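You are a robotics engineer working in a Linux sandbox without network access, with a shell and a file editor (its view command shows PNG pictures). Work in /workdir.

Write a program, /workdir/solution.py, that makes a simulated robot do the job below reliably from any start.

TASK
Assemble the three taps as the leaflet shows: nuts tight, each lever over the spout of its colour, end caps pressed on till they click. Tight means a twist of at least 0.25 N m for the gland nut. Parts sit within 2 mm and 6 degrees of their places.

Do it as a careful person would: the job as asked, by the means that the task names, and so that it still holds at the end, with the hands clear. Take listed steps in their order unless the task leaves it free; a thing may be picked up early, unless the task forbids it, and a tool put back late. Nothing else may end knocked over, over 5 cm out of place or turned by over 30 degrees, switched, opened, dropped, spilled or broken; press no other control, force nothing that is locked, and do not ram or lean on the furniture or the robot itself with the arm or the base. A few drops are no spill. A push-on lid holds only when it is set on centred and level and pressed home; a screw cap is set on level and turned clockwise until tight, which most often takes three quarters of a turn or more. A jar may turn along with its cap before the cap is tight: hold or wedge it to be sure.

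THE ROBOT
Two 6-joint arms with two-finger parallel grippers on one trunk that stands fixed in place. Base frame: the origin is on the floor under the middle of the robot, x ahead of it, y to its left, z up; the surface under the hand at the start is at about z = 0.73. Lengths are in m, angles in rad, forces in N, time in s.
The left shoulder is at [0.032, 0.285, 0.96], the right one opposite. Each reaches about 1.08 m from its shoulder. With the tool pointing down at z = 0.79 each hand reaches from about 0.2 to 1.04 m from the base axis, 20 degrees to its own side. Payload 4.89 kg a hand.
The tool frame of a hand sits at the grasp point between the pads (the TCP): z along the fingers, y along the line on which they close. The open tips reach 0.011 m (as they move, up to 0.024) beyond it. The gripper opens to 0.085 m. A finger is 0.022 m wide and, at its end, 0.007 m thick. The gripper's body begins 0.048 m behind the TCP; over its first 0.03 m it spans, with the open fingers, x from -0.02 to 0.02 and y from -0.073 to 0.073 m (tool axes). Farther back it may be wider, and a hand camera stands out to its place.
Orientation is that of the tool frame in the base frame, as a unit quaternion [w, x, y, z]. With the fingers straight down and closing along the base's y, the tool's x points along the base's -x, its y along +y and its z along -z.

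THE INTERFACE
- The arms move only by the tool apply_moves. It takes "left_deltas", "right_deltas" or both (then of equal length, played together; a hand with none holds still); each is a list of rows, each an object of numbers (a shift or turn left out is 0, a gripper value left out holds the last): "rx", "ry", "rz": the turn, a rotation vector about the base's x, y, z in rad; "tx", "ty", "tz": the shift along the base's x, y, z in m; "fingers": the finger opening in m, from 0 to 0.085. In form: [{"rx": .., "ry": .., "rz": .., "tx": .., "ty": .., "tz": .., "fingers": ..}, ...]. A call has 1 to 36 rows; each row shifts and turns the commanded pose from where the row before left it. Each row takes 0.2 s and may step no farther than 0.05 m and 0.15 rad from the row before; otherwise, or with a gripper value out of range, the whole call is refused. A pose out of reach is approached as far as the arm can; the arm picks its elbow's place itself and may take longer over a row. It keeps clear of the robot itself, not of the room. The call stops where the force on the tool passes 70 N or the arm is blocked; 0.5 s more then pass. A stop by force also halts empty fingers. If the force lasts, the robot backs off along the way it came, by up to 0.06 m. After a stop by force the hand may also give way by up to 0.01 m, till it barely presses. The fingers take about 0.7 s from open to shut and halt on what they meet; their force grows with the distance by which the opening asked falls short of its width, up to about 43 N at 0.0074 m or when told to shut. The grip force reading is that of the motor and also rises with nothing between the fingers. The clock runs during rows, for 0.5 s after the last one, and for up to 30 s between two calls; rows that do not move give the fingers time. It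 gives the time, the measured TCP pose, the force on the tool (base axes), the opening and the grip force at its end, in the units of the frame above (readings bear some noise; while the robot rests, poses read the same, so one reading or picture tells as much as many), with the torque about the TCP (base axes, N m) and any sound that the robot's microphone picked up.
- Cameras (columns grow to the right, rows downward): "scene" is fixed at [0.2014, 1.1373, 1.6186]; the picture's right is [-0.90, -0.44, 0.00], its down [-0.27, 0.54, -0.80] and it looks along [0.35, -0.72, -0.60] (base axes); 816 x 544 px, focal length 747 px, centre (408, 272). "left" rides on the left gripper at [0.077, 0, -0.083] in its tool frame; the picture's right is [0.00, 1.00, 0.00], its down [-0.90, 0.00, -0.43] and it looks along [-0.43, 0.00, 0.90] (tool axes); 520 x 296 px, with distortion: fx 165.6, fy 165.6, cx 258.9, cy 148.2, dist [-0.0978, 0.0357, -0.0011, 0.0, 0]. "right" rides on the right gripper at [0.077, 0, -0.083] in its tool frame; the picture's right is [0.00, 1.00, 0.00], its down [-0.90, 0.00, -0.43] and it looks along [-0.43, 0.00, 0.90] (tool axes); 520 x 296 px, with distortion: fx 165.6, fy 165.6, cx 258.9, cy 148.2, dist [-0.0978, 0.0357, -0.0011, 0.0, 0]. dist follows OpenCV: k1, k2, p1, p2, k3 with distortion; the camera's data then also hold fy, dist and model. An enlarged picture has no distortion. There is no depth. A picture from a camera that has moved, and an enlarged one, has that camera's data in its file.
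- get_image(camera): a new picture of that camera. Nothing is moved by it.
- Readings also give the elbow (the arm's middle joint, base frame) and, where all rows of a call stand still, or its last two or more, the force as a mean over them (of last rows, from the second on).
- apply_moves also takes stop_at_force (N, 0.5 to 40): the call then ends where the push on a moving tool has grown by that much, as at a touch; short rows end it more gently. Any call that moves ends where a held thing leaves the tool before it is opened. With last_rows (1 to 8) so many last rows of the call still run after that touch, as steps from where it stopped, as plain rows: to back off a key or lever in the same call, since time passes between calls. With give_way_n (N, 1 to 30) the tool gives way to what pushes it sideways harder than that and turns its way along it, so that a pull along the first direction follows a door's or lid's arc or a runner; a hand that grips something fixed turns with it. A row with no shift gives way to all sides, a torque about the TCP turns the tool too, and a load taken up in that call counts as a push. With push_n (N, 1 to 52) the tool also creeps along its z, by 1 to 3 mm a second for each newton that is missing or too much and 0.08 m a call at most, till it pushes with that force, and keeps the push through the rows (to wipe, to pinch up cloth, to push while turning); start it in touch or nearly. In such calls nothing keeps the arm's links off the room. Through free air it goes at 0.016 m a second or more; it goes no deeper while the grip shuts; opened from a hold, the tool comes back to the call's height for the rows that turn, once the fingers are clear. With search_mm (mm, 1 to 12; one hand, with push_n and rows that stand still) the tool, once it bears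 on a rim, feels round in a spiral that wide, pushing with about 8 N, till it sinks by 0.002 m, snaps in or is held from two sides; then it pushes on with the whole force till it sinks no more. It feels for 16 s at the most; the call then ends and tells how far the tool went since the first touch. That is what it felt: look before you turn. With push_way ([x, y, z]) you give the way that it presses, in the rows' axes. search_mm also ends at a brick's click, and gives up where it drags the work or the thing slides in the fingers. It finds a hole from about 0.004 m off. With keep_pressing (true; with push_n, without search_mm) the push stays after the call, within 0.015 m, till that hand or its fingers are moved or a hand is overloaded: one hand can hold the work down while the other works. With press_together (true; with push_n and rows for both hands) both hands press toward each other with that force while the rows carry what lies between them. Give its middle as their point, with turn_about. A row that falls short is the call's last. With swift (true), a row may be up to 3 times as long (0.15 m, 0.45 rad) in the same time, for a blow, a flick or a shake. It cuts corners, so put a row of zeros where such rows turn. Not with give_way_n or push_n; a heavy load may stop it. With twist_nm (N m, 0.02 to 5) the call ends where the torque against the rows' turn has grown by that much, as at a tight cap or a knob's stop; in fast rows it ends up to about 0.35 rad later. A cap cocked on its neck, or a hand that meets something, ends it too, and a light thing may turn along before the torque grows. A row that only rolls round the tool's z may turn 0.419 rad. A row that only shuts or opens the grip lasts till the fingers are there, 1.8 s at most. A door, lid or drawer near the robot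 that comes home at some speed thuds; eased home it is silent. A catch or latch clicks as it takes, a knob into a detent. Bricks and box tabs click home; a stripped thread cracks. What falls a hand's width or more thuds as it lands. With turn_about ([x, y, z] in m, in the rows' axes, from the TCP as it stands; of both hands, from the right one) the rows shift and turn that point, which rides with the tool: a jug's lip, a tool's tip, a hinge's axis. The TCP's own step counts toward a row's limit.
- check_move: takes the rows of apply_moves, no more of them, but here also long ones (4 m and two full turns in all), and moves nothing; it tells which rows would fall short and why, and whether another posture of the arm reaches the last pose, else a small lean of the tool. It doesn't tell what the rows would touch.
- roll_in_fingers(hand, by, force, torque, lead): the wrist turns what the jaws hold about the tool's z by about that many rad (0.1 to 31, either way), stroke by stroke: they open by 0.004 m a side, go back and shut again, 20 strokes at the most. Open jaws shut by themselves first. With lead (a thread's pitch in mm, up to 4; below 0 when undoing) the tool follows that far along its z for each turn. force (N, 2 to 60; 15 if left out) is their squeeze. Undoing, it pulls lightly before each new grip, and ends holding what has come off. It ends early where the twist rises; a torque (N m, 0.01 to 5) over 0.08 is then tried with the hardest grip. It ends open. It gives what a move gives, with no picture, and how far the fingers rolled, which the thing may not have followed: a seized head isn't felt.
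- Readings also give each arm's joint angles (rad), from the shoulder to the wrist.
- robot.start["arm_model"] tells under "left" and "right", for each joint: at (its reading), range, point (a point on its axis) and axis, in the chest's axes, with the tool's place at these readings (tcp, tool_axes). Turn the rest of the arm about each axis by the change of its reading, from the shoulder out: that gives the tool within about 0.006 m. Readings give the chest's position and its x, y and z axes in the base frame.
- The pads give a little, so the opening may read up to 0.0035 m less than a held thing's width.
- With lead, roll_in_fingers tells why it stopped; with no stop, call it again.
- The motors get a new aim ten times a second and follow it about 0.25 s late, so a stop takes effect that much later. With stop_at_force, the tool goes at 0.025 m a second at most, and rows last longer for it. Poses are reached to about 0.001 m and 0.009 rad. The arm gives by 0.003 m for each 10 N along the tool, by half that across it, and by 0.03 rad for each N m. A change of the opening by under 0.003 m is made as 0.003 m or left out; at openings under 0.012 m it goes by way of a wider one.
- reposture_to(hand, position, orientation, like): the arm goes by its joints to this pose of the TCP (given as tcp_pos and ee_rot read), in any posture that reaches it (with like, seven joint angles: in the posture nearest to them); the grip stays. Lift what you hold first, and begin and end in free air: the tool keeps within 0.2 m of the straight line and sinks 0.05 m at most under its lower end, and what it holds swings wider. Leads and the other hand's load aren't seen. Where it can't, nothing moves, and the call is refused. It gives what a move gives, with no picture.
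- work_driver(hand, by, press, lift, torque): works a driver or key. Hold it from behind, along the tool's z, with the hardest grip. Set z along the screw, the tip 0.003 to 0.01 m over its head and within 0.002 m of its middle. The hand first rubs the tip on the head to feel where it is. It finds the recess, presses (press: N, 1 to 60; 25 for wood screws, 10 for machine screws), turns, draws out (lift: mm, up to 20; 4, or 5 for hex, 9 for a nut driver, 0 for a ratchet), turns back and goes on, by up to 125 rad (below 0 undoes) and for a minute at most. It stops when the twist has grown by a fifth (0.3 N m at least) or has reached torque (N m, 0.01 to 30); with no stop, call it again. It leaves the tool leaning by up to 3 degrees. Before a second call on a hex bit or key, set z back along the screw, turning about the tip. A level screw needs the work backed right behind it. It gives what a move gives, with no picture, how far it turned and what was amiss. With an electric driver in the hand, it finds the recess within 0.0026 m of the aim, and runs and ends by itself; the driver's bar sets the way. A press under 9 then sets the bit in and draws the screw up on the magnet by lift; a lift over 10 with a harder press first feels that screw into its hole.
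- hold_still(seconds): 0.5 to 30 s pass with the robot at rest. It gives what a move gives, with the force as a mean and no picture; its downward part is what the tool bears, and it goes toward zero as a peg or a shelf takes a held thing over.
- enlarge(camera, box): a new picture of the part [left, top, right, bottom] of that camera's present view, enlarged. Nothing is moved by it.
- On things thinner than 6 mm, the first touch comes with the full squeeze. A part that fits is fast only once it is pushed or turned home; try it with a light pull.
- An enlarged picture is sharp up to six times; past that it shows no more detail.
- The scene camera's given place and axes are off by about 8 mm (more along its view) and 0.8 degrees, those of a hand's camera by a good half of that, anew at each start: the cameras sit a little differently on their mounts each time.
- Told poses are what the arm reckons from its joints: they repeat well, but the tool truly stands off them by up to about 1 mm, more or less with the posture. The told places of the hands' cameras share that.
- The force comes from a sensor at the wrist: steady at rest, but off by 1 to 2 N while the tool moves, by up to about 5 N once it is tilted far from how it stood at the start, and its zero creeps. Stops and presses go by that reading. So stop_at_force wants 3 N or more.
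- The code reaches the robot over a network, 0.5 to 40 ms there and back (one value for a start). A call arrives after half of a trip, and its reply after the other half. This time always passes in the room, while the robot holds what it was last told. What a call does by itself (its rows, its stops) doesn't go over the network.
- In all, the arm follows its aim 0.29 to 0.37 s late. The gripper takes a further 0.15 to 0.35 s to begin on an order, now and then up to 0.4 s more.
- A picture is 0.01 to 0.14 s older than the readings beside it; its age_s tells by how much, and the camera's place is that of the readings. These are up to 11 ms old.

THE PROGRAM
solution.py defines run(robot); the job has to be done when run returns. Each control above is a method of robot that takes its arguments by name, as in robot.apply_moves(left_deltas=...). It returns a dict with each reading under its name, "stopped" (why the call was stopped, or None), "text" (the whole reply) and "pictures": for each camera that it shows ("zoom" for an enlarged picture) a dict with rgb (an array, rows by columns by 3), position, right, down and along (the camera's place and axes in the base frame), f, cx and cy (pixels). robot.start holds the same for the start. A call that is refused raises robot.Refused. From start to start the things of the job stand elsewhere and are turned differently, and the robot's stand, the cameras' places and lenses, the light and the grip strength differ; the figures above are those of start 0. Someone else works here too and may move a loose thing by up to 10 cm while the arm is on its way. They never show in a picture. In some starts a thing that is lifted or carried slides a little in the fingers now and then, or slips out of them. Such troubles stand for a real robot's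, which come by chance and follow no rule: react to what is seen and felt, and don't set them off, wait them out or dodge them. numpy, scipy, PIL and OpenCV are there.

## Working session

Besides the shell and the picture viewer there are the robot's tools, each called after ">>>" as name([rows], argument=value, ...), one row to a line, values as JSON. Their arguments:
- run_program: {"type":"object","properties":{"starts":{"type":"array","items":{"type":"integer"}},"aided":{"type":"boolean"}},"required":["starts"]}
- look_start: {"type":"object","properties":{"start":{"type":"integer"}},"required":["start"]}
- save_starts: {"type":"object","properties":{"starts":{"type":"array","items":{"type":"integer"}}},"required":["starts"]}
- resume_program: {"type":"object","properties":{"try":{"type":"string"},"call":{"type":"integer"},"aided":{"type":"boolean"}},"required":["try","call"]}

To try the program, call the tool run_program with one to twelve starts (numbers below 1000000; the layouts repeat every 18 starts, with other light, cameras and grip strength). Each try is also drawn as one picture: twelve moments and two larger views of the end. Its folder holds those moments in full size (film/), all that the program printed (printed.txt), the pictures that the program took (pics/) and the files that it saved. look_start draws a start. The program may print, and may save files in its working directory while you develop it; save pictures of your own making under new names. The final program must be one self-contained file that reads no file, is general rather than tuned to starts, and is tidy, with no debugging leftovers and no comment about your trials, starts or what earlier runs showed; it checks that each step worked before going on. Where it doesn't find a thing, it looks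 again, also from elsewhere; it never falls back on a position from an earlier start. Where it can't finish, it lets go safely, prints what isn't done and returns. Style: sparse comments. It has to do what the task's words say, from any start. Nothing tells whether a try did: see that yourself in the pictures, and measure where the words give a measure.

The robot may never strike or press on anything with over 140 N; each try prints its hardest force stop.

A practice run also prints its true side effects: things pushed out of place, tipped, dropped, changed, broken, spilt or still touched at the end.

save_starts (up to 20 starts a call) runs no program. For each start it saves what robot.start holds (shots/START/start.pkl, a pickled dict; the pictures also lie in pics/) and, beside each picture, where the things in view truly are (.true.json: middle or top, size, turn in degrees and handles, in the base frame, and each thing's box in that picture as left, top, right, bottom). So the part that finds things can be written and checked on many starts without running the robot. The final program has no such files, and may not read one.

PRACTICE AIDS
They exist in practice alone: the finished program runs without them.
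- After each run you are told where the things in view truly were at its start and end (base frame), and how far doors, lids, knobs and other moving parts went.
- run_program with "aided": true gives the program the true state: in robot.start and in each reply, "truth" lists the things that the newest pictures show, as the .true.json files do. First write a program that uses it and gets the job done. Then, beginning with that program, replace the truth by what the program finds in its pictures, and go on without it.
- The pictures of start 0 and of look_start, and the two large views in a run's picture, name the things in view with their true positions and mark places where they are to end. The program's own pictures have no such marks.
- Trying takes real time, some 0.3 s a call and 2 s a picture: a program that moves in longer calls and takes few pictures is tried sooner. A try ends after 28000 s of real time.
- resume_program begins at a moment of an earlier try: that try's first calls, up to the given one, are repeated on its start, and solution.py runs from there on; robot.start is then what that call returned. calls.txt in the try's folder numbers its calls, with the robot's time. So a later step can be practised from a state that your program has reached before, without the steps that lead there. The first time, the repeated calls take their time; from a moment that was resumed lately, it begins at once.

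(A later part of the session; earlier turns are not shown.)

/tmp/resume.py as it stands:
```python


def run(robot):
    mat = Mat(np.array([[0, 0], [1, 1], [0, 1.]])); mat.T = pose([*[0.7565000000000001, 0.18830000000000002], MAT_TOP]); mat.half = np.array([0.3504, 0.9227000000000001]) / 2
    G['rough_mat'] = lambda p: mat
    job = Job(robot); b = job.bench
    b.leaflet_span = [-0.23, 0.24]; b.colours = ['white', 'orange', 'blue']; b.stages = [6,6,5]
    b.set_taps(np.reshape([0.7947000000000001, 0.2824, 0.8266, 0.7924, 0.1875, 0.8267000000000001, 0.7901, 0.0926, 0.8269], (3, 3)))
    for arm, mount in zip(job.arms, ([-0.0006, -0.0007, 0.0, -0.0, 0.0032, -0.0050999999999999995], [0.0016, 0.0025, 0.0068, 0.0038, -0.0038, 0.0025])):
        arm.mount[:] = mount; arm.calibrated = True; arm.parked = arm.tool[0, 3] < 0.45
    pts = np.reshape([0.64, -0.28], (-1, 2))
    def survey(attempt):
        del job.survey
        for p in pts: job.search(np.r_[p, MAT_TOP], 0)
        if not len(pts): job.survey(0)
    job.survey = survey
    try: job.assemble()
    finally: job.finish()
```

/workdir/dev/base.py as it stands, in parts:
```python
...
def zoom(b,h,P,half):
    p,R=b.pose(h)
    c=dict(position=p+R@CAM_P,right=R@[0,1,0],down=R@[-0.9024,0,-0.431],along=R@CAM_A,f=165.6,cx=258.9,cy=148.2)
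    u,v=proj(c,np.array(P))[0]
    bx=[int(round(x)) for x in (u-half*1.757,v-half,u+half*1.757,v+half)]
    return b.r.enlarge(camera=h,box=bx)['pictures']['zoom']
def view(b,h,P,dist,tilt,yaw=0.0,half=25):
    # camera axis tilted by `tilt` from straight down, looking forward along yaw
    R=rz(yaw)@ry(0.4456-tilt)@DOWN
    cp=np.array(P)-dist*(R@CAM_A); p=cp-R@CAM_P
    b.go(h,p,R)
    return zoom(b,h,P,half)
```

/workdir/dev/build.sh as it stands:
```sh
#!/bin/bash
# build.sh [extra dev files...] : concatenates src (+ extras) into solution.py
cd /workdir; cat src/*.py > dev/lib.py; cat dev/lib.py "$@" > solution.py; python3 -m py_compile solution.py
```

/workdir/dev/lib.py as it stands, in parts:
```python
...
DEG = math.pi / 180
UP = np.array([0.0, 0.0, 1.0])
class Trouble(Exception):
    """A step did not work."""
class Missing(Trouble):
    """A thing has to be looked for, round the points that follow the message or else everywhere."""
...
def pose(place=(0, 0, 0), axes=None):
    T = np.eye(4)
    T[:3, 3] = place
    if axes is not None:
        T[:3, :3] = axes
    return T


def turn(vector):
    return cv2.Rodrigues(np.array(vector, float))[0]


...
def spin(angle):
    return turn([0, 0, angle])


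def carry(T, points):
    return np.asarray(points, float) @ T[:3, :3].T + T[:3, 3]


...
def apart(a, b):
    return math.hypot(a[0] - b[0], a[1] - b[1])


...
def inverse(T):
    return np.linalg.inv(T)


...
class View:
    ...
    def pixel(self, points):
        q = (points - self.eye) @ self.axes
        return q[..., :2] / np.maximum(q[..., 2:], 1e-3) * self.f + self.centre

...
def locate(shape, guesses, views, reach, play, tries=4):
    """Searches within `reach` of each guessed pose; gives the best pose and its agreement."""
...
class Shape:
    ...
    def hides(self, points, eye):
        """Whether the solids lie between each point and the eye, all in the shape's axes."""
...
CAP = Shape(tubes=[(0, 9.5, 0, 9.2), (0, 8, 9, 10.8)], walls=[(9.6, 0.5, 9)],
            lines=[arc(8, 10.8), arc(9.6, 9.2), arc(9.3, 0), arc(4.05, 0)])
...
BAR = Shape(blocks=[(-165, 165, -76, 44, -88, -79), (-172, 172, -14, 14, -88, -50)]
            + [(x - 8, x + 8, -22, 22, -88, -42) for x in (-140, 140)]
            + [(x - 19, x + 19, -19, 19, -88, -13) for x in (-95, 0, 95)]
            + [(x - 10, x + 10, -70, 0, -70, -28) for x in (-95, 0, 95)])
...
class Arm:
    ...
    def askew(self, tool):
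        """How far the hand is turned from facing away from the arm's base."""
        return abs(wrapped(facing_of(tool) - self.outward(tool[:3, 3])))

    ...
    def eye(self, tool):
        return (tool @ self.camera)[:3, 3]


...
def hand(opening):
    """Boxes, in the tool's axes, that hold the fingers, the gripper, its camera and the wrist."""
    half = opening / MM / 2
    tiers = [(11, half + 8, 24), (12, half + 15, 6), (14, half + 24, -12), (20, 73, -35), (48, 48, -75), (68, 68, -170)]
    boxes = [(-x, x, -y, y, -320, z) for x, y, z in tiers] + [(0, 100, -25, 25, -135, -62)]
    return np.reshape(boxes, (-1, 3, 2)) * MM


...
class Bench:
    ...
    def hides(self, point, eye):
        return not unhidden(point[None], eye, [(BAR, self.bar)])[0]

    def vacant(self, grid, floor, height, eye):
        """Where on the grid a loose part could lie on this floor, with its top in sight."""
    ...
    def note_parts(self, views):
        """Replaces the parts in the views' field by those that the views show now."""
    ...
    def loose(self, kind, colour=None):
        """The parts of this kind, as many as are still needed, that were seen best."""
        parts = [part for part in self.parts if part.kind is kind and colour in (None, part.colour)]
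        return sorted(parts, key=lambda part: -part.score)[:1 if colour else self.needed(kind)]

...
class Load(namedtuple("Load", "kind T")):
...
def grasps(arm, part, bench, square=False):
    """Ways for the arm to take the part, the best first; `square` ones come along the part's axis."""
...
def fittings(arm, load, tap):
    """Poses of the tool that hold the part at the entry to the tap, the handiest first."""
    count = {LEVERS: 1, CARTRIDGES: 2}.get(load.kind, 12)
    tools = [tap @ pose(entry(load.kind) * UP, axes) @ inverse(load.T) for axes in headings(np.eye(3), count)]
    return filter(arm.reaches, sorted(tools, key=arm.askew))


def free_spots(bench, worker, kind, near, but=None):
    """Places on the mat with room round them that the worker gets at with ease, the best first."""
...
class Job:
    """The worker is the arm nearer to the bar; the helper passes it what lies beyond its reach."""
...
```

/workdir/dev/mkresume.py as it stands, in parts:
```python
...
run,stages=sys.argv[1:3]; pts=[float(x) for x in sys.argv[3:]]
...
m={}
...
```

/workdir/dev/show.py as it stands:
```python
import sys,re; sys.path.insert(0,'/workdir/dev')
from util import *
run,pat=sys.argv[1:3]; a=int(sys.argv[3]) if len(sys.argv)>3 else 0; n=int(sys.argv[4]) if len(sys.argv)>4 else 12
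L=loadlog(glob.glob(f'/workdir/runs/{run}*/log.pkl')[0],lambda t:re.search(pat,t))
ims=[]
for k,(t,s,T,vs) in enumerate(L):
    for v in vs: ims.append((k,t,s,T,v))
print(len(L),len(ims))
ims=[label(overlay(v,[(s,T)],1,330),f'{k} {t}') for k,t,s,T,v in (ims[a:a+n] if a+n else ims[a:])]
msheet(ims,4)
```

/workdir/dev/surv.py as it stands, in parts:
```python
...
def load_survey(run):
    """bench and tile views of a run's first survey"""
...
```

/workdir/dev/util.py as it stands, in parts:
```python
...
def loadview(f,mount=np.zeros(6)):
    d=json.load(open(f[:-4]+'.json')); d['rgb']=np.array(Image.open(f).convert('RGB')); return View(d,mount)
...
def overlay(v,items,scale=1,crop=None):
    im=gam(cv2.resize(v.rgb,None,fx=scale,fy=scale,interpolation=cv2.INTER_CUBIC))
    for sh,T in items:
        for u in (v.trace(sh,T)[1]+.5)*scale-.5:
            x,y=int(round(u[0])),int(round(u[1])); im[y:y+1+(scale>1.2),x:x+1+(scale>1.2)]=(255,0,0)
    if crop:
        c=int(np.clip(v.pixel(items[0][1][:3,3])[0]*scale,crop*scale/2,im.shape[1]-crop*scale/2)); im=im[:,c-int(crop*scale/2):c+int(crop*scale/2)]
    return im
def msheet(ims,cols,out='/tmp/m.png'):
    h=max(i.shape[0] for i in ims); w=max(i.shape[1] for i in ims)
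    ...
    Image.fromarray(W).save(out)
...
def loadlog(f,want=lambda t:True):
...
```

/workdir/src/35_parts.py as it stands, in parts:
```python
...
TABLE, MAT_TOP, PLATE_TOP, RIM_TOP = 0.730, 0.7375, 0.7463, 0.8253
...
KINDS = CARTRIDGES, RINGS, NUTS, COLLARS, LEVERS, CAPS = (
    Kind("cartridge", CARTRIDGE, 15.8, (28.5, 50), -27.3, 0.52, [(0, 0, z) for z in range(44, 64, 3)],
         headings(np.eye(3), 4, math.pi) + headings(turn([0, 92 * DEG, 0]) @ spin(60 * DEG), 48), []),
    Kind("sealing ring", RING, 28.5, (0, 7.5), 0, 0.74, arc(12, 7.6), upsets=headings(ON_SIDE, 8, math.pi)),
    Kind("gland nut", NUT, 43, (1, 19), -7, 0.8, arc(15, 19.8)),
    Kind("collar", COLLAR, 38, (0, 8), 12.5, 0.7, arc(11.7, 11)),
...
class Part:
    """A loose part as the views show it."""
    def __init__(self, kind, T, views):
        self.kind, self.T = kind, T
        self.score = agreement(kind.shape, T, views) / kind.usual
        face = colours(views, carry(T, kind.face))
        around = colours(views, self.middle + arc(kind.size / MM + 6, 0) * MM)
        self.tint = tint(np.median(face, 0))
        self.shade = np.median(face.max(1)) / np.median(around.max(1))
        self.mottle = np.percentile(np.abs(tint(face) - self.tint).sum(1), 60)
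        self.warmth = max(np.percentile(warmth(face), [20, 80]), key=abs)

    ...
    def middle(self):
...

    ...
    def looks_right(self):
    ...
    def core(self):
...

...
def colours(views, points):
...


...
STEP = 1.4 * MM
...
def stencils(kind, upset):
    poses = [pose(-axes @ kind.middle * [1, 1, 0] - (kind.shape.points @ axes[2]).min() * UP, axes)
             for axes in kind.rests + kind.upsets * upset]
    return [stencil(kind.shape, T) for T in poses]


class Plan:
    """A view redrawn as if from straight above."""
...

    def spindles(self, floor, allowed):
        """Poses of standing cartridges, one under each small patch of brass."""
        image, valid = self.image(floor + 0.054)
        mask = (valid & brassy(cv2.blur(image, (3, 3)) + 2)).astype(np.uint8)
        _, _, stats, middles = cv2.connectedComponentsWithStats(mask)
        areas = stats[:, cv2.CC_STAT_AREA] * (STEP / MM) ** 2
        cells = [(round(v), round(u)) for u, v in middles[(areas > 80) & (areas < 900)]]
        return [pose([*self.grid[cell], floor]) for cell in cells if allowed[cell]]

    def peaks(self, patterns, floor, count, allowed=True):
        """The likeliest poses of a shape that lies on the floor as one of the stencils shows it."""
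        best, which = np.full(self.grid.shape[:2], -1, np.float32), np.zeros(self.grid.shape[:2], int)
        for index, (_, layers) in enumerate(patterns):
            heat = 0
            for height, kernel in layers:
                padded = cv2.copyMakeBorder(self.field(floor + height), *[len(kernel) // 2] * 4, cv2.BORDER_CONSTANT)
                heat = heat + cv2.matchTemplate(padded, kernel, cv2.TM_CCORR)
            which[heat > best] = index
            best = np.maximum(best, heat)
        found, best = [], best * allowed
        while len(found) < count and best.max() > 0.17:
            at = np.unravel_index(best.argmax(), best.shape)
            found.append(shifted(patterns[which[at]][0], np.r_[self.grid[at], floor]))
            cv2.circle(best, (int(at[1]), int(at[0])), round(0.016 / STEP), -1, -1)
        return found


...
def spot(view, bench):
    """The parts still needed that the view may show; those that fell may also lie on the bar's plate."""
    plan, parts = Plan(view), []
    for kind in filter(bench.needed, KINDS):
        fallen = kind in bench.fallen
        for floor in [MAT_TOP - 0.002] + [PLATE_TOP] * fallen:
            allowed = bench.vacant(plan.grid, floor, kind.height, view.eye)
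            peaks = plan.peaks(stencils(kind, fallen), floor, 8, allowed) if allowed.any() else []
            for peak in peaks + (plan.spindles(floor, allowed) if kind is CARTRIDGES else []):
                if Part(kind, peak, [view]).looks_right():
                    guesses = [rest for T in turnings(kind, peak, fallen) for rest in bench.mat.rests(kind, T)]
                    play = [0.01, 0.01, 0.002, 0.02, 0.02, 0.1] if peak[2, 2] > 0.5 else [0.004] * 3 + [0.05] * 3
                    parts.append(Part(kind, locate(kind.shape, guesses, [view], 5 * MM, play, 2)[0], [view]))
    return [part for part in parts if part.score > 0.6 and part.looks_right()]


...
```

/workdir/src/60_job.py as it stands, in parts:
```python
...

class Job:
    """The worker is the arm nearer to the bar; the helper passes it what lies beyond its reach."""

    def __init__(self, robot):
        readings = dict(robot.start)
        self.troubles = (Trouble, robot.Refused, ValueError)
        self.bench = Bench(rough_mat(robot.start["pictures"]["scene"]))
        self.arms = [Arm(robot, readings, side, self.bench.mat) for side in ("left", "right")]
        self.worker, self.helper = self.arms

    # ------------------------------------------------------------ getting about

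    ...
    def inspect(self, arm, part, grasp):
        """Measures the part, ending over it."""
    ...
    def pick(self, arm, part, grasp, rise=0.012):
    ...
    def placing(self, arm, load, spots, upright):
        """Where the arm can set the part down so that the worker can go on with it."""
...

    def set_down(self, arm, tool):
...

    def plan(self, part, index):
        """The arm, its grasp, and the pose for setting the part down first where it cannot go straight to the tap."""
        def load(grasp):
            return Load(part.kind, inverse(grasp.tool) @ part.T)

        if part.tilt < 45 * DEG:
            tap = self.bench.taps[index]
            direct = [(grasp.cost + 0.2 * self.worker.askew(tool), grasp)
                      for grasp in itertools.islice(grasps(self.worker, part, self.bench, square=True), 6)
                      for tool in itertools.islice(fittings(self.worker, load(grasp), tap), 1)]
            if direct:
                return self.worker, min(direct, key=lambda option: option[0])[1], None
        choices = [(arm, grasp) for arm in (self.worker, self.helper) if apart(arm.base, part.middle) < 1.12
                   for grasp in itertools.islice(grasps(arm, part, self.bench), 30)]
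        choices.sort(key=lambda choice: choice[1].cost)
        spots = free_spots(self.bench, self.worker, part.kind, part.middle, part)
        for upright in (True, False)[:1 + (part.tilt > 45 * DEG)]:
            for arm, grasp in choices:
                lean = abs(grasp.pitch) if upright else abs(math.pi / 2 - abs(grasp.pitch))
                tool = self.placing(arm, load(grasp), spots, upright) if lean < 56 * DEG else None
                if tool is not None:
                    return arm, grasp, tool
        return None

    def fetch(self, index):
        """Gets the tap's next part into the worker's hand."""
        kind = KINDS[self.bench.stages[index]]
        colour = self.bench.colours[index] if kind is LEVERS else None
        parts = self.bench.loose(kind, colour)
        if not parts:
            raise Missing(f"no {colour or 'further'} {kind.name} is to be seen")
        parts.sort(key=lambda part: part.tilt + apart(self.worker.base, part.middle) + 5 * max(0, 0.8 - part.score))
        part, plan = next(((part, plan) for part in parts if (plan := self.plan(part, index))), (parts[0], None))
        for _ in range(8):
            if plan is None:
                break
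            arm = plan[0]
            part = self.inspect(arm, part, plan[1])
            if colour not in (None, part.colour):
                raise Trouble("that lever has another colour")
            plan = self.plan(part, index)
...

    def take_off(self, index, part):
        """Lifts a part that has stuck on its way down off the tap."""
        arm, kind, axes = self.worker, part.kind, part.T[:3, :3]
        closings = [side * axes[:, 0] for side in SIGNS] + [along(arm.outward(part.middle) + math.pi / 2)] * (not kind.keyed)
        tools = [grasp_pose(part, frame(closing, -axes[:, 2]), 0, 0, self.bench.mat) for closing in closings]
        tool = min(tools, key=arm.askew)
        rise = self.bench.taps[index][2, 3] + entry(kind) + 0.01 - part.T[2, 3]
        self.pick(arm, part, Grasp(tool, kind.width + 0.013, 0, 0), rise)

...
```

>>> resume_program(try="018_start134", call=598)

```text
start 134: the program crashed; ended at 1328 s after 0 calls; force stops 0; side effects: none; picture: runs/019_start134/film.png
truly, at the start (base frame, m): tap bar middle [0.777, 0.189, 0.782], turned -91.0 degrees; tap cartridge middle [0.894, 0.247, 0.774], turned 152.0 degrees; sealing ring middle [0.824, 0.407, 0.742], turned -158.0 degrees; chrome collar middle [0.879, 0.032, 0.743], turned 118.0 degrees; white lever middle [0.771, -0.094, 0.745], turned -158.0 degrees; tap cartridge middle [0.927, 0.496, 0.774], turned -177.0 degrees; sealing ring middle [0.918, 0.299, 0.742], turned 51.0 degrees; chrome collar middle [0.911, 0.112, 0.743], turned 53.0 degrees; orange lever middle [0.895, -0.231, 0.745], turned 100.0 degrees; tap cartridge middle [0.734, 0.459, 0.774], turned -127.0 degrees; sealing ring middle [0.799, 0.594, 0.742], turned 49.0 degrees; chrome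 collar middle [0.752, -0.281, 0.741], turned 25.0 degrees; blue lever middle [0.799, -0.022, 0.745], turned -105.0 degrees; gland nut middle [0.627, 0.112, 0.748], turned 13.0 degrees; end cap middle [0.674, 0.055, 0.743], turned -15.0 degrees; gland nut middle [0.615, 0.286, 0.748], turned -77.0 degrees
truly, at the end (base frame, m): tap bar middle [0.777, 0.19, 0.782], turned -91.0 degrees; tap cartridge middle [0.792, 0.189, 0.836], turned -94.0 degrees; sealing ring middle [0.795, 0.285, 0.83], turned -176.0 degrees; chrome collar middle [0.791, 0.19, 0.843], turned 71.0 degrees; white lever middle [0.775, 0.286, 0.857], turned -94.0 degrees; sealing ring middle [0.789, 0.095, 0.83], turned 26.0 degrees; chrome collar middle [0.794, 0.285, 0.844], turned 81.0 degrees; orange lever middle [0.772, 0.191, 0.857], turned -94.0 degrees; tap cartridge middle [0.795, 0.285, 0.836], turned 86.0 degrees; sealing ring middle [0.792, 0.189, 0.83], turned -4.0 degrees; chrome collar middle [0.79, 0.095, 0.844], turned -12.0 degrees; blue lever middle [0.771, 0.096, 0.856], turned -95.0 degrees; gland nut middle [0.789, 0.094, 0.828], turned -27.0 degrees; end cap middle [0.795, 0.285, 0.87], turned -12.0 degrees; gland nut middle [0.794, 0.284, 0.828], turned -58.0 degrees; end cap middle [0.792, 0.189, 0.87], turned -77.0 degrees
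Traceback (most recent call last):
  File "solution.py", line 1966, in run
    job = Job(robot); b = job.bench
  File "solution.py", line 1901, in g
    r = f(*a, **k)
  File "solution.py", line 1320, in __init__
    self.bench = Bench(rough_mat(robot.start["pictures"]["scene"]))
                                 ~~~~~~~~~~~~~~~~~~~~~~~^^^^^^^^^
KeyError: 'scene'
```

```bash
cd /workdir && python3 - <<'E'
p='dev/mkresume.py'; s=open(p).read()
s=s.replace("    job = Job(robot); b","    robot.start['pictures']['scene'] = None\n    for cam in ('left', 'right'): robot.start['pictures'][cam] = robot.get_image(camera=cam)['pictures'][cam]\n    job = Job(robot); b")
open(p,'w').write(s)
E
python3 dev/mkresume.py 018_start134 '[6,6,5]' 0.64 -0.28
```

```text
(no output)
```

>>> resume_program(try="018_start134", call=598)

```text
start 134: the program ran to its end; ended at 1840 s after 269 calls; force stops 0; side effects: none; picture: runs/020_start134/film.png
truly, at the start (base frame, m): tap bar middle [0.777, 0.189, 0.782], turned -91.0 degrees; tap cartridge middle [0.894, 0.247, 0.774], turned 152.0 degrees; sealing ring middle [0.824, 0.407, 0.742], turned -158.0 degrees; chrome collar middle [0.879, 0.032, 0.743], turned 118.0 degrees; white lever middle [0.771, -0.094, 0.745], turned -158.0 degrees; tap cartridge middle [0.927, 0.496, 0.774], turned -177.0 degrees; sealing ring middle [0.918, 0.299, 0.742], turned 51.0 degrees; chrome collar middle [0.911, 0.112, 0.743], turned 53.0 degrees; orange lever middle [0.895, -0.231, 0.745], turned 100.0 degrees; tap cartridge middle [0.734, 0.459, 0.774], turned -127.0 degrees; sealing ring middle [0.799, 0.594, 0.742], turned 49.0 degrees; chrome collar middle [0.752, -0.281, 0.741], turned 25.0 degrees; blue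 lever middle [0.799, -0.022, 0.745], turned -105.0 degrees; gland nut middle [0.627, 0.112, 0.748], turned 13.0 degrees; end cap middle [0.674, 0.055, 0.743], turned -15.0 degrees; gland nut middle [0.615, 0.286, 0.748], turned -77.0 degrees
truly, at the end (base frame, m): tap bar middle [0.777, 0.19, 0.782], turned -91.0 degrees; chrome collar middle [0.791, 0.19, 0.843], turned 71.0 degrees; white lever middle [0.775, 0.286, 0.857], turned -94.0 degrees; tap cartridge middle [0.79, 0.095, 0.836], turned 85.0 degrees; chrome collar middle [0.794, 0.285, 0.844], turned 81.0 degrees; orange lever middle [0.772, 0.191, 0.857], turned -94.0 degrees; chrome collar middle [0.79, 0.095, 0.844], turned -12.0 degrees; blue lever middle [0.771, 0.096, 0.856], turned -95.0 degrees; gland nut middle [0.789, 0.094, 0.828], turned -27.0 degrees; end cap middle [0.795, 0.285, 0.87], turned -12.0 degrees; gland nut middle [0.794, 0.284, 0.828], turned -58.0 degrees; end cap middle [0.792, 0.189, 0.87], turned -77.0 degrees; gland nut middle [0.792, 0.189, 0.828], turned 50.0 degrees; end cap middle [0.634, -0.184, 0.747], turned -172.0 degrees
Tap 3: the end cap cannot be taken where it lies.
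Not done on tap 3: end cap.
```

```bash
cd /workdir && grep -v "^ *[0-9]* *end cap.*s0\.[56]" runs/020_start134/trace.txt | cut -c1-210 | head -70; python3 dev/show.py 020_start134 'measure|held' 0 16
```

```text
  1328 SEARCH [ 640.  -280.   737.5] 0
  1344 parts: 1 mat [756.5 188.3] [350.4 922.7] leaflet [-230.  240.]
  1344      end cap [ 636.4 -299.9  735.4] tilt0 yaw0 s0.89 w0.05 sh0.91
  1344 MOUNT end cap 2  real 11 cpu 3
  1361   measured end cap [ 637.8 -301.1  735.5] tilt180 yaw-180 s0.69 w-0.18 sh0.93 [0.57, 0.68] moved 1.9 
  1382   measured end cap [ 636.6 -300.4  735.5] tilt180 yaw-180 s0.94 w-0.10 sh0.94 [0.83, 0.87] moved 1.4 
  1382   pick right facing 15 pitch -126 open 32 cost 2.30
  1390     {'stop_at_force': 5} tcp [ 652.4 -295.9  754.4] F [-0.7  0.3 -0.8] o 32.3 g 0 
  1391     {'fingers': 0.0} tcp [ 652.4 -295.9  754.5] F [-0.9  0.1 -0.5] o 18.6 g 44 
  1392     {'stop_at_force': 12} z 752.7 F [-0.3 -0.5 -1.6] o 18.6 g 44 
  1394   held [-5.6 -0.9 25.6] d [-4.2 -0.9  4.3] tilt 142.8 score 0.90
  1399   held [-5.6 -0.9 25.5] d [ 0.1  0.  -0. ] tilt 142.8 score 0.79
  1402     {'stop_at_force': 4} z 746.5 F [-1.5  1.5 -0.4] o 18.6 g 44 ['stopped in row 5 (right hand): touch']
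  1404     {'fingers': 0.0324} z 746.5 F [-1.3  1.6 -0.4] o 32.7 g 0 
  1405   set down right end cap [ 631.2 -177.4  747.8] tilt107 yaw-75 s1.00 w-0.15 sh0.72
  1412   measured end cap [ 634.7 -184.6  747.1] tilt85 yaw162 s0.87 w-0.06 sh0.79 [0.79, 0.77] moved 8.2 FAIL
  1412 TROUBLE Missing('the end cap is not where it was', array([ 0.6, -0.2,  0.7])) 
  1412 SEARCH [ 631.2 -177.4  747.8] 0
  1431 parts: 2 mat [756.5 188.3] [350.4 922.7] leaflet [-230.  240.]
  1431 MOUNT end cap 2  real 74 cpu 18
  1454   measured end cap [ 581.  -157.9  759.9] tilt79 yaw-1 s0.07 w-0.05 sh1.23 [0.03, 0.1] moved 23.2 FAIL
  1454 TROUBLE Missing('the end cap is not where it was', array([ 0.6, -0.2,  0.7])) 
  1454 SEARCH [ 568.5 -155.9  740.3] 1
  1473 parts: 0 mat [756.5 188.3] [350.4 922.7] leaflet [-230.  240.]
  1473 MOUNT end cap 2  real 101 cpu 24
  1473 TROUBLE Missing('no further end cap is to be seen') 
  1483   seated FAIL 2 off [ 1.2 -1.   1.4] rot [ 0.3  0.5 -0. ] s0.18 through -9.00
  1483 SURVEY 2
  1538 parts: 3 mat [757.1 188.7] [349.7 919.5] leaflet [-240.  230.]
  1538 MOUNT end cap 2  real 171 cpu 58
  1538 TROUBLE Missing('the end cap cannot be taken where it lies', array([0.8, 0. , 0.8])) 
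  1574   seated FAIL 2 off [1.5 0.3 0.7] rot [-0.1  0.7 -0. ] s0.21 through -9.00
  1574 SURVEY 3
  1635 parts: 9 mat [756.9 188.3] [350.6 920.2] leaflet [-220.  250.]
  1635 MOUNT end cap 2  real 251 cpu 88
  1635 TROUBLE Missing('the end cap cannot be taken where it lies', array([0.8, 0. , 0.8])) 
  1635 SEARCH [809.   47.4 751.7] 4
  1672 parts: 10 mat [756.9 188.3] [350.6 920.2] leaflet [-220.  250.]
  1672 MOUNT end cap 2  real 277 cpu 99
  1672 TROUBLE Missing('the end cap cannot be taken where it lies', array([0.8, 0. , 0.8])) 
  1672 SEARCH [809.   47.4 751.7] 5
  1692 parts: 12 mat [756.9 188.3] [350.6 920.2] leaflet [-220.  250.]
  1692      end cap [800.4 155.6 756.2] tilt89 yaw-0 s0.71 w0.03 sh1.06
  1692      end cap [800.  140.3 756.2] tilt89 yaw-0 s0.71 w0.03 sh1.04
  1692 MOUNT end cap 2  real 301 cpu 113
  1692 TROUBLE Missing('the end cap cannot be taken where it lies', array([0.8, 0.2, 0.8])) 
  1692 SEARCH [800.4 155.6 756.2] 6
  1710 parts: 14 mat [756.9 188.3] [350.6 920.2] leaflet [-220.  250.]
  1710      end cap [801.1 158.1 755.7] tilt91 yaw179 s0.71 w0.04 sh1.19
  1710      end cap [800.  140.3 756.2] tilt89 yaw-0 s0.71 w0.03 sh1.04
  1710 MOUNT end cap 2  real 319 cpu 122
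  1710 TROUBLE Missing('the end cap cannot be taken where it lies', array([0.8, 0.2, 0.8])) 
  1722   seated FAIL 2 off [ 0.4 -0.9  2. ] rot [ 0.5  0.2 -0. ] s0.14 through -9.00
  1722 SURVEY 7
  1787 parts: 10 mat [756.4 188.3] [350.4 923.1] leaflet [-230.  240.]
  1787      end cap [801.1 158.1 755.7] tilt91 yaw179 s0.71 w0.04 sh1.19
  1787      end cap [800.  140.3 756.2] tilt89 yaw-0 s0.71 w0.03 sh1.04
  1787 MOUNT end cap 2  real 413 cpu 173
  1787 TROUBLE Missing('the end cap cannot be taken where it lies', array([0.8, 0.2, 0.8])) 
  1787 SEARCH [801.1 158.1 755.7] 8
  1828 parts: 12 mat [756.4 188.3] [350.4 923.1] leaflet [-230.  240.]
  1828      end cap [800.6 152.9 756. ] tilt90 yaw-0 s0.71 w0.03 sh1.10
  1828      end cap [800.2 137.5 756. ] tilt90 yaw-0 s0.71 w0.03 sh1.12
  1828 MOUNT end cap 2  real 437 cpu 181
  1828 FINISH [6, 6, 5] real 438 cpu 182
6 10
```

View /tmp/m.png

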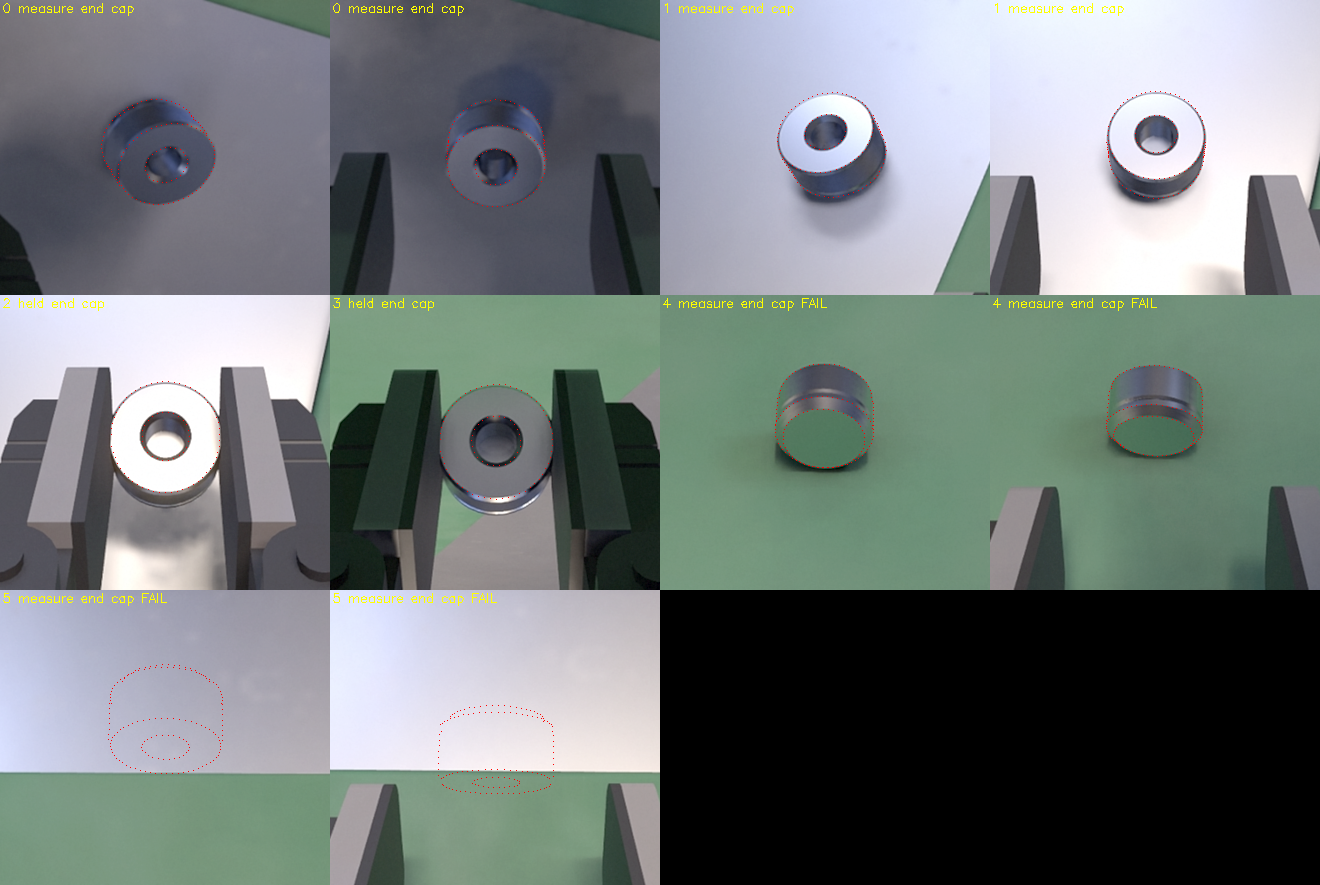

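```bash
cd /workdir && python3 - <<'E'
p='src/35_parts.py'; s=open(p).read()
s=s.replace('''        face = colours(views, carry(T, kind.face))
''','''        standing = not kind.keyed and abs(T[2, 2]) < 0.5
        face = colours(views, self.core() + 0.45 * kind.width * UP if standing else carry(T, kind.face))
''')
s=s.replace('''    return [part for part in parts if part.score > 0.6 and part.looks_right()]''','''    return [part for part in parts if part.score > 0.6 and part.looks_right() and not bench.hides(part.middle, part.middle + UP)]''')
open(p,'w').write(s)
p='src/60_job.py'; s=open(p).read()
a=s.index('    def plan(self, part, index):'); b=s.index('    def take_off(self, index, part):')
s=s[:a]+'''    def plan(self, part, index):
        """How to take the part; one that cannot go straight to the tap is first set down nearer, or righted."""
        def load(grasp):
            return Load(part.kind, inverse(grasp.tool) @ part.T)

        if part.tilt < 45 * DEG:
            tap = self.bench.taps[index]
            direct = [(grasp.cost + 0.2 * self.worker.askew(tool), grasp)
                      for grasp in itertools.islice(grasps(self.worker, part, self.bench, square=True), 6)
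                      for tool in itertools.islice(fittings(self.worker, load(grasp), tap), 1)]
            if direct:
                return Errand(self.worker, min(direct, key=lambda option: option[0])[1], None, True)
        choices = [(arm, grasp) for arm in (self.worker, self.helper) if apart(arm.base, part.middle) < 1.12
                   for grasp in itertools.islice(grasps(arm, part, self.bench), 30)]
        choices.sort(key=lambda choice: choice[1].cost)
        spots = free_spots(self.bench, self.worker, part.kind, part.middle, part)
        for upright in (True, False)[:1 + (part.tilt > 45 * DEG)]:
            for arm, grasp in choices:
                lean = abs(grasp.pitch) if upright else abs(math.pi / 2 - abs(grasp.pitch))
                tool = self.placing(arm, load(grasp), spots, upright) if lean < 56 * DEG else None
                if tool is not None:
                    return Errand(arm, grasp, tool, upright)
        return None

    def fetch(self, index):
        """Gets the tap's next part into the worker's hand."""
        bench = self.bench
        kind = KINDS[bench.stages[index]]
        colour = bench.colours[index] if kind is LEVERS else None
        parts = bench.loose(kind, colour)
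        if not parts:
            raise Missing(f"no {colour or 'further'} {kind.name} is to be seen")
        parts.sort(key=lambda part: part.tilt + apart(self.worker.base, part.middle) + 5 * max(0, 0.8 - part.score))
        part, errand = next(((part, errand) for part in parts if (errand := self.plan(part, index))), (parts[0], None))
        for _ in range(10):
            if errand is None:
                break
            foreseen = errand
            part = self.inspect(errand.arm, part, errand.grasp)
            if colour not in (None, part.colour):
                raise Trouble("that lever has another colour")
            errand = self.plan(part, index)
            if errand is None or errand.arm is not foreseen.arm:
                continue
            self.pick(errand.arm, part, errand.grasp)
            if errand.release is None:
                return
            spots = free_spots(bench, self.worker, kind, part.middle)
            release = self.placing(errand.arm, errand.arm.load, spots, errand.upright)
            part = self.set_down(errand.arm, errand.release if release is None else release)
            errand = self.plan(part, index)
        bench.doubted.append(part)
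        raise Missing(f"the {kind.name} cannot be taken where it lies", part.middle)

'''+s[b:]
s=s.replace('''

class Job:
''','''Errand = namedtuple("Errand", "arm grasp release upright")


class Job:
''')
open(p,'w').write(s)
E
sed -n 1,16p src/60_job.py; python3 dev/mkresume.py 018_start134 '[6,6,5]' 0.64 -0.28
cat > /tmp/side.py <<'E'
import sys; sys.path.insert(0,'/workdir/dev')
from surv import *
bench,_=load_survey('018_start134'); bench.stages=[6,6,5]; bench.fallen={CAPS}
mount=np.array([1.6,2.5,6.8,3.8,-3.8,2.5])*1e-3
fs=sorted(glob.glob('/workdir/runs/020_start134/pics/*zoom.png'))
vs=[loadview(f,mount) for f in fs[:30]]
print([(i,round(v.eye[2],2)) for i,v in enumerate(vs)])
ims=[]
for g in (vs[13:17],vs[19:23]):
    for v in g: v.hiders=[(BAR,bench.bar)]
    for v in g: print([ (p.middle.round(3).tolist(),round(p.tilt/DEG),round(p.score,2)) for p in spot(v,bench)])
    bench.parts=[]; bench.note_parts(g); print('=>',[ (p.middle.round(3).tolist(),round(p.tilt/DEG),round(p.score,2)) for p in bench.parts])
    ims+=[overlay(v,[(CAP,p.T) for p in bench.parts]) for v in g]
msheet(ims,3)
E
python3 /tmp/side.py
```

```text
# ---------------------------------------------------------------- the job

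TWISTS = (0.4, 0.4, 0.4, 0.4, 0.34, 0.34, 0.3, 0.3)  # the later ones are for pads that slip on the nut
RING_SQUEEZE = 0.025
ATTEMPTS = 10
CALIBRATION_POSES = (  # facing, lean, ahead, aside, height
    (0, 0, 0.05, 0, 0.10), (0, -0.4, 0, 0, 0.12), (0, 0.5, -0.04, 0, 0.12), (1.3, 0, 0.02, 0, 0.09),
    (2.6, 0, 0.04, 0, 0.09), (0.6, 0, 0, 0.09, 0.12), (0, 0, 0.03, 0, 0.22), (-0.6, 0, 0, -0.09, 0.12),
    (-1.3, 0, 0.02, 0, 0.09), (-2.6, 0, 0.04, 0, 0.09))
Errand = namedtuple("Errand", "arm grasp release upright")


class Job:
    """The worker is the arm nearer to the bar; the helper passes it what lies beyond its reach."""
[(0, 1.06), (1, 1.06), (2, 1.06), (3, 1.06), (4, 0.87), (5, 0.86), (6, 0.89), (7, 0.88), (8, 0.88), (9, 0.81), (10, 0.81), (11, 0.9), (12, 0.89), (13, 1.06), (14, 1.06), (15, 1.06), (16, 1.06), (17, 0.89), (18, 0.88), (19, 1.06), (20, 1.06), (21, 1.06), (22, 1.06), (23, 1.02), (24, 1.01), (25, 1.06), (26, 1.06), (27, 1.06), (28, 1.06), (29, 1.06)]
[([0.6, -0.278, 0.74], 89, 0.62), ([0.534, -0.187, 0.74], 90, 0.62), ([0.573, -0.158, 0.74], 82, 0.62), ([0.57, -0.249, 0.74], 82, 0.69), ([0.58, -0.234, 0.747], 91, 0.63)]
[]
[]
[([0.572, -0.154, 0.74], 82, 0.7), ([0.576, -0.05, 0.74], 82, 0.75), ([0.578, -0.004, 0.74], 81, 0.73), ([0.577, -0.028, 0.741], 81, 0.71), ([0.561, -0.092, 0.74], 85, 0.62)]
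=> [([0.573, -0.155, 0.74], 82, 0.59)]
[([0.568, -0.177, 0.741], 112, 0.77), ([0.569, -0.148, 0.742], 68, 0.74), ([0.57, -0.119, 0.742], 68, 0.72), ([0.567, -0.196, 0.742], 68, 0.72)]
[([0.596, -0.268, 0.747], 87, 0.69), ([0.587, -0.267, 0.747], 87, 0.67)]
[]
[([0.571, -0.055, 0.742], 68, 0.68), ([0.568, -0.145, 0.741], 111, 0.7), ([0.567, -0.163, 0.741], 111, 0.66), ([0.568, -0.126, 0.741], 112, 0.65)]
=> []
```

View /tmp/m.png

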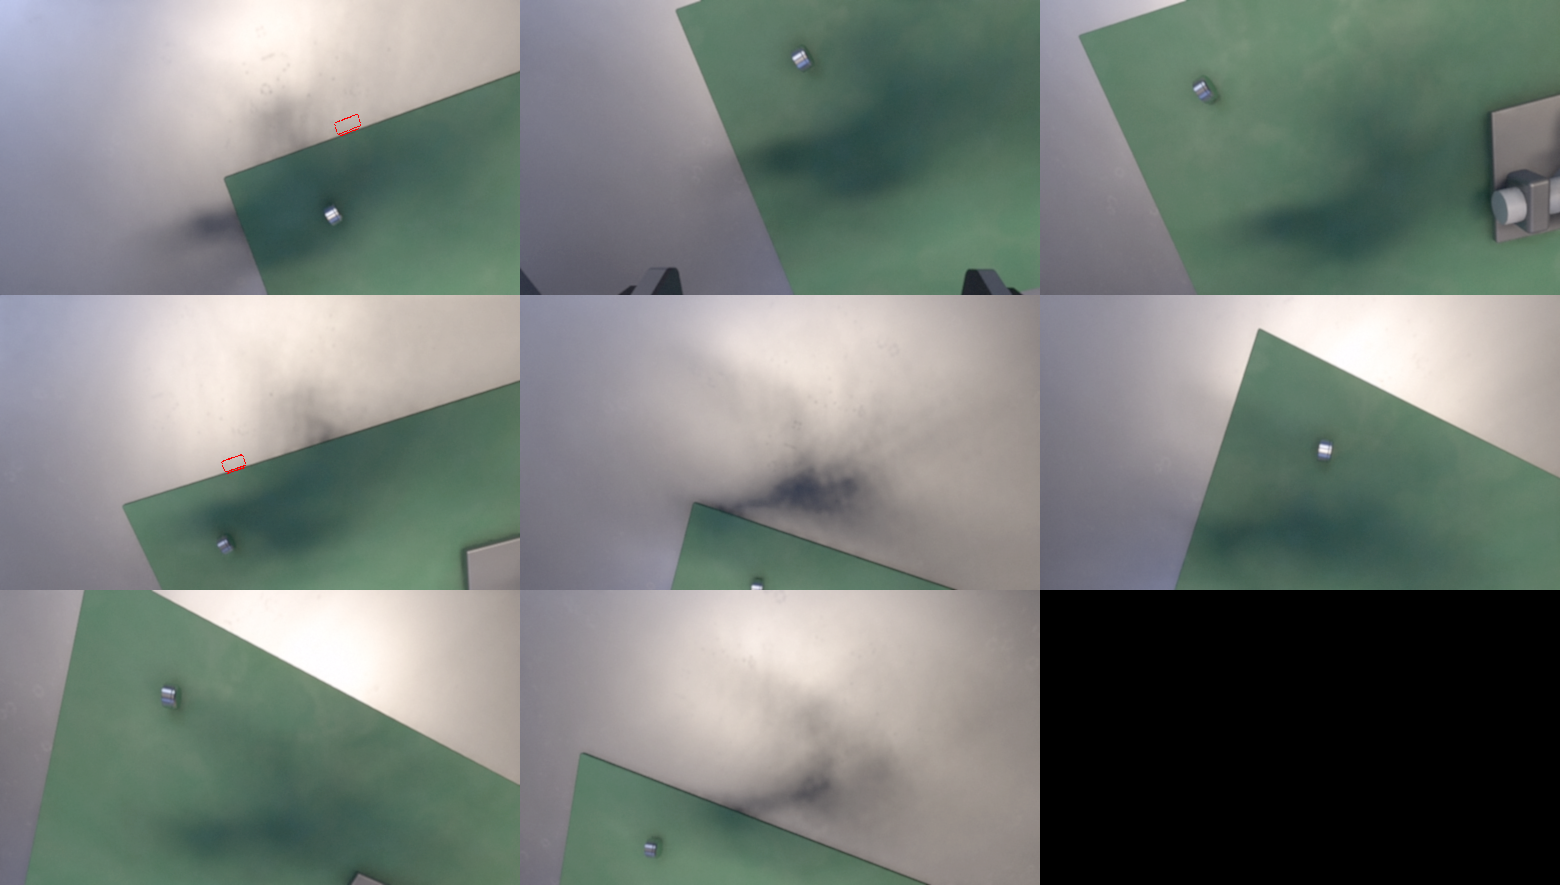

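```bash
cd /workdir && python3 - <<'E'
p='src/35_parts.py'; s=open(p).read()
s=s.replace('''             for axes in kind.rests + kind.upsets * upset]''','''             for axes in (kind.upsets if upset else kind.rests)]''')
s=s.replace('''    def spindles(self, floor, allowed):
''','''    def outstanding(self, z, size):
        """Where a thing of about this radius stands out from its surroundings, which a straight edge does not."""
        image = np.clip(self.image(z)[0], 0, 255).astype(np.uint8)
        reach = round(size / STEP)
        usual = cv2.medianBlur(image, 4 * reach + 1).astype(np.float32)
        contrast = np.abs(image - usual).max(2) / (np.maximum(image, usual).max(2) + 10)
        return cv2.blur(contrast, (reach, reach)) > 0.1

    def spindles(self, floor, allowed):
''')
a=s.index("        fallen = kind in bench.fallen\n        for floor in"); b=s.index("                if Part(kind, peak, [view]).looks_right():")
s=s[:a]+'''        fallen = kind in bench.fallen
        for floor in [MAT_TOP - 0.002] + [PLATE_TOP] * fallen:
            allowed = bench.vacant(plan.grid, floor, kind.height, view.eye)
            peaks = plan.peaks(stencils(kind, False), floor, 8, allowed)
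            if kind is CARTRIDGES:
                peaks += plan.spindles(floor, allowed)
            elif fallen:
                peaks += plan.peaks(stencils(kind, True), floor, 8, allowed & plan.outstanding(floor + 0.01, kind.size))
            for peak in peaks:
'''+s[b:]
s=s.replace('''        best, which = np.full(self.grid.shape[:2], -1, np.float32), np.zeros(self.grid.shape[:2], int)
        for index, (_, layers) in enumerate(patterns):
''','''        best, which = np.full(self.grid.shape[:2], -1, np.float32), np.zeros(self.grid.shape[:2], int)
        for index, (_, layers) in enumerate(patterns if np.any(allowed) else []):
''')
open(p,'w').write(s)
E
python3 dev/mkresume.py 018_start134 '[6,6,5]' 0.64 -0.28; cat >> /tmp/side.py <<'E'
T=pose([.6347,-.1846,.7471],spin(162*DEG)@turn([0,0,0]))
L=loadlog('/workdir/runs/020_start134/log.pkl',lambda t:'FAIL' in t)[0]
for v in vs[13:17]+vs[19:23]:
    pl=Plan(v); T=L[2]; m=carry(T,CAPS.middle); i=np.unravel_index(np.linalg.norm(pl.grid-m[:2],axis=2).argmin(),pl.grid.shape[:2])
    T2,s=locate(CAP,[T],[v],0.004,[.004]*3+[.05]*3); p=Part(CAPS,T2,[v])
    pk=pl.peaks(stencils(CAPS,True),MAT_TOP-.002,8,pl.outstanding(MAT_TOP+.008,CAPS.size))
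    print(pl.outstanding(MAT_TOP+.008,CAPS.size)[i],'%.2f'%p.score,p.looks_right(),[round(apart(carry(k,CAPS.middle),m)*1e3) for k in pk])
E
python3 /tmp/side.py
```

```text
[(0, 1.06), (1, 1.06), (2, 1.06), (3, 1.06), (4, 0.87), (5, 0.86), (6, 0.89), (7, 0.88), (8, 0.88), (9, 0.81), (10, 0.81), (11, 0.9), (12, 0.89), (13, 1.06), (14, 1.06), (15, 1.06), (16, 1.06), (17, 0.89), (18, 0.88), (19, 1.06), (20, 1.06), (21, 1.06), (22, 1.06), (23, 1.02), (24, 1.01), (25, 1.06), (26, 1.06), (27, 1.06), (28, 1.06), (29, 1.06)]
[([0.6, -0.278, 0.74], 89, 0.62)]
[]
[]
[]
=> []
[([0.568, -0.177, 0.741], 112, 0.77), ([0.569, -0.148, 0.742], 68, 0.74), ([0.57, -0.119, 0.742], 68, 0.72), ([0.567, -0.196, 0.742], 68, 0.72)]
[([0.596, -0.268, 0.747], 87, 0.69)]
[([0.572, -0.198, 0.748], 87, 0.94), ([0.723, 0.035, 0.752], 0, 0.62)]
[([0.571, -0.055, 0.742], 68, 0.68), ([0.57, -0.078, 0.742], 68, 0.7), ([0.567, -0.121, 0.739], 105, 0.63)]
=> [([0.723, 0.035, 0.752], 0, 0.62)]
True 0.36 True [100, 6, 88, 108, 80, 88, 101, 123]
True 0.36 True [280, 107, 106, 248, 85, 265, 287, 358]
True 0.38 True [266, 278, 295, 265, 229, 267, 236, 245]
True 0.31 True [235, 260, 227, 234, 86, 129, 6, 96]
True 0.38 True [70, 78, 94, 85, 72, 124, 81, 139]
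True 0.29 True [91, 85, 133, 92, 4, 75, 117, 90]
True 0.37 True [239, 85, 64, 226, 10, 252, 21, 8]
True 0.36 True [147, 167, 152, 126, 128, 87, 128, 91]
```

```bash
cd /workdir && sed -i 's/^mount=.*/mount=np.array([-0.6,-0.7,0,0,3.2,-5.1])*1e-3/' /tmp/side.py && cat >> /tmp/side.py <<'E'
ims=[]
for v in vs[13:17]:
    pl=Plan(v); im=gam(pl.image(MAT_TOP+.008)[0]); mk=pl.outstanding(MAT_TOP+.008,CAPS.size); im[mk]=im[mk]*[1,.5,.5]; ims.append(im)
for v in vs[13:17]:
    T2,s=locate(CAP,[L[2]],[v],0.004,[.004]*3+[.05]*3); im=overlay(v,[(CAP,T2)],6); u=(v.pixel(T2[:3,3])*6).astype(int); ims.append(im[u[1]-150:u[1]+150,u[0]-150:u[0]+150])
msheet(ims,4)
E
python3 /tmp/side.py
```

```text
[(0, 1.06), (1, 1.06), (2, 1.06), (3, 1.06), (4, 0.88), (5, 0.87), (6, 0.9), (7, 0.88), (8, 0.89), (9, 0.82), (10, 0.81), (11, 0.9), (12, 0.89), (13, 1.06), (14, 1.06), (15, 1.06), (16, 1.06), (17, 0.89), (18, 0.88), (19, 1.06), (20, 1.06), (21, 1.06), (22, 1.06), (23, 1.02), (24, 1.01), (25, 1.06), (26, 1.06), (27, 1.06), (28, 1.06), (29, 1.06)]
[([0.597, -0.278, 0.74], 89, 0.62)]
[]
[]
[]
=> []
[([0.565, -0.179, 0.742], 112, 0.78), ([0.566, -0.147, 0.742], 68, 0.74), ([0.567, -0.118, 0.742], 68, 0.73), ([0.565, -0.197, 0.741], 68, 0.72), ([0.565, -0.165, 0.741], 111, 0.7), ([0.566, -0.231, 0.741], 105, 0.61)]
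[([0.595, -0.272, 0.74], 87, 0.69)]
[([0.568, -0.204, 0.74], 87, 0.88)]
[([0.568, -0.051, 0.742], 68, 0.7), ([0.567, -0.08, 0.742], 68, 0.69), ([0.565, -0.122, 0.739], 75, 0.6)]
=> []
True 0.35 True [102, 2, 109, 91, 79, 89, 99, 122]
True 0.38 True [281, 106, 249, 89, 105, 265, 292, 2]
True 0.37 True [268, 279, 297, 266, 230, 270, 238, 286]
True 0.30 True [239, 265, 230, 238, 88, 133, 4, 253]
True 0.34 True [73, 80, 97, 87, 74, 74, 129, 84]
True 0.35 True [96, 90, 0, 133, 96, 82, 119, 103]
True 0.34 True [238, 89, 226, 68, 8, 252, 13, 11]
True 0.36 True [150, 153, 168, 126, 130, 91, 93, 198]
```

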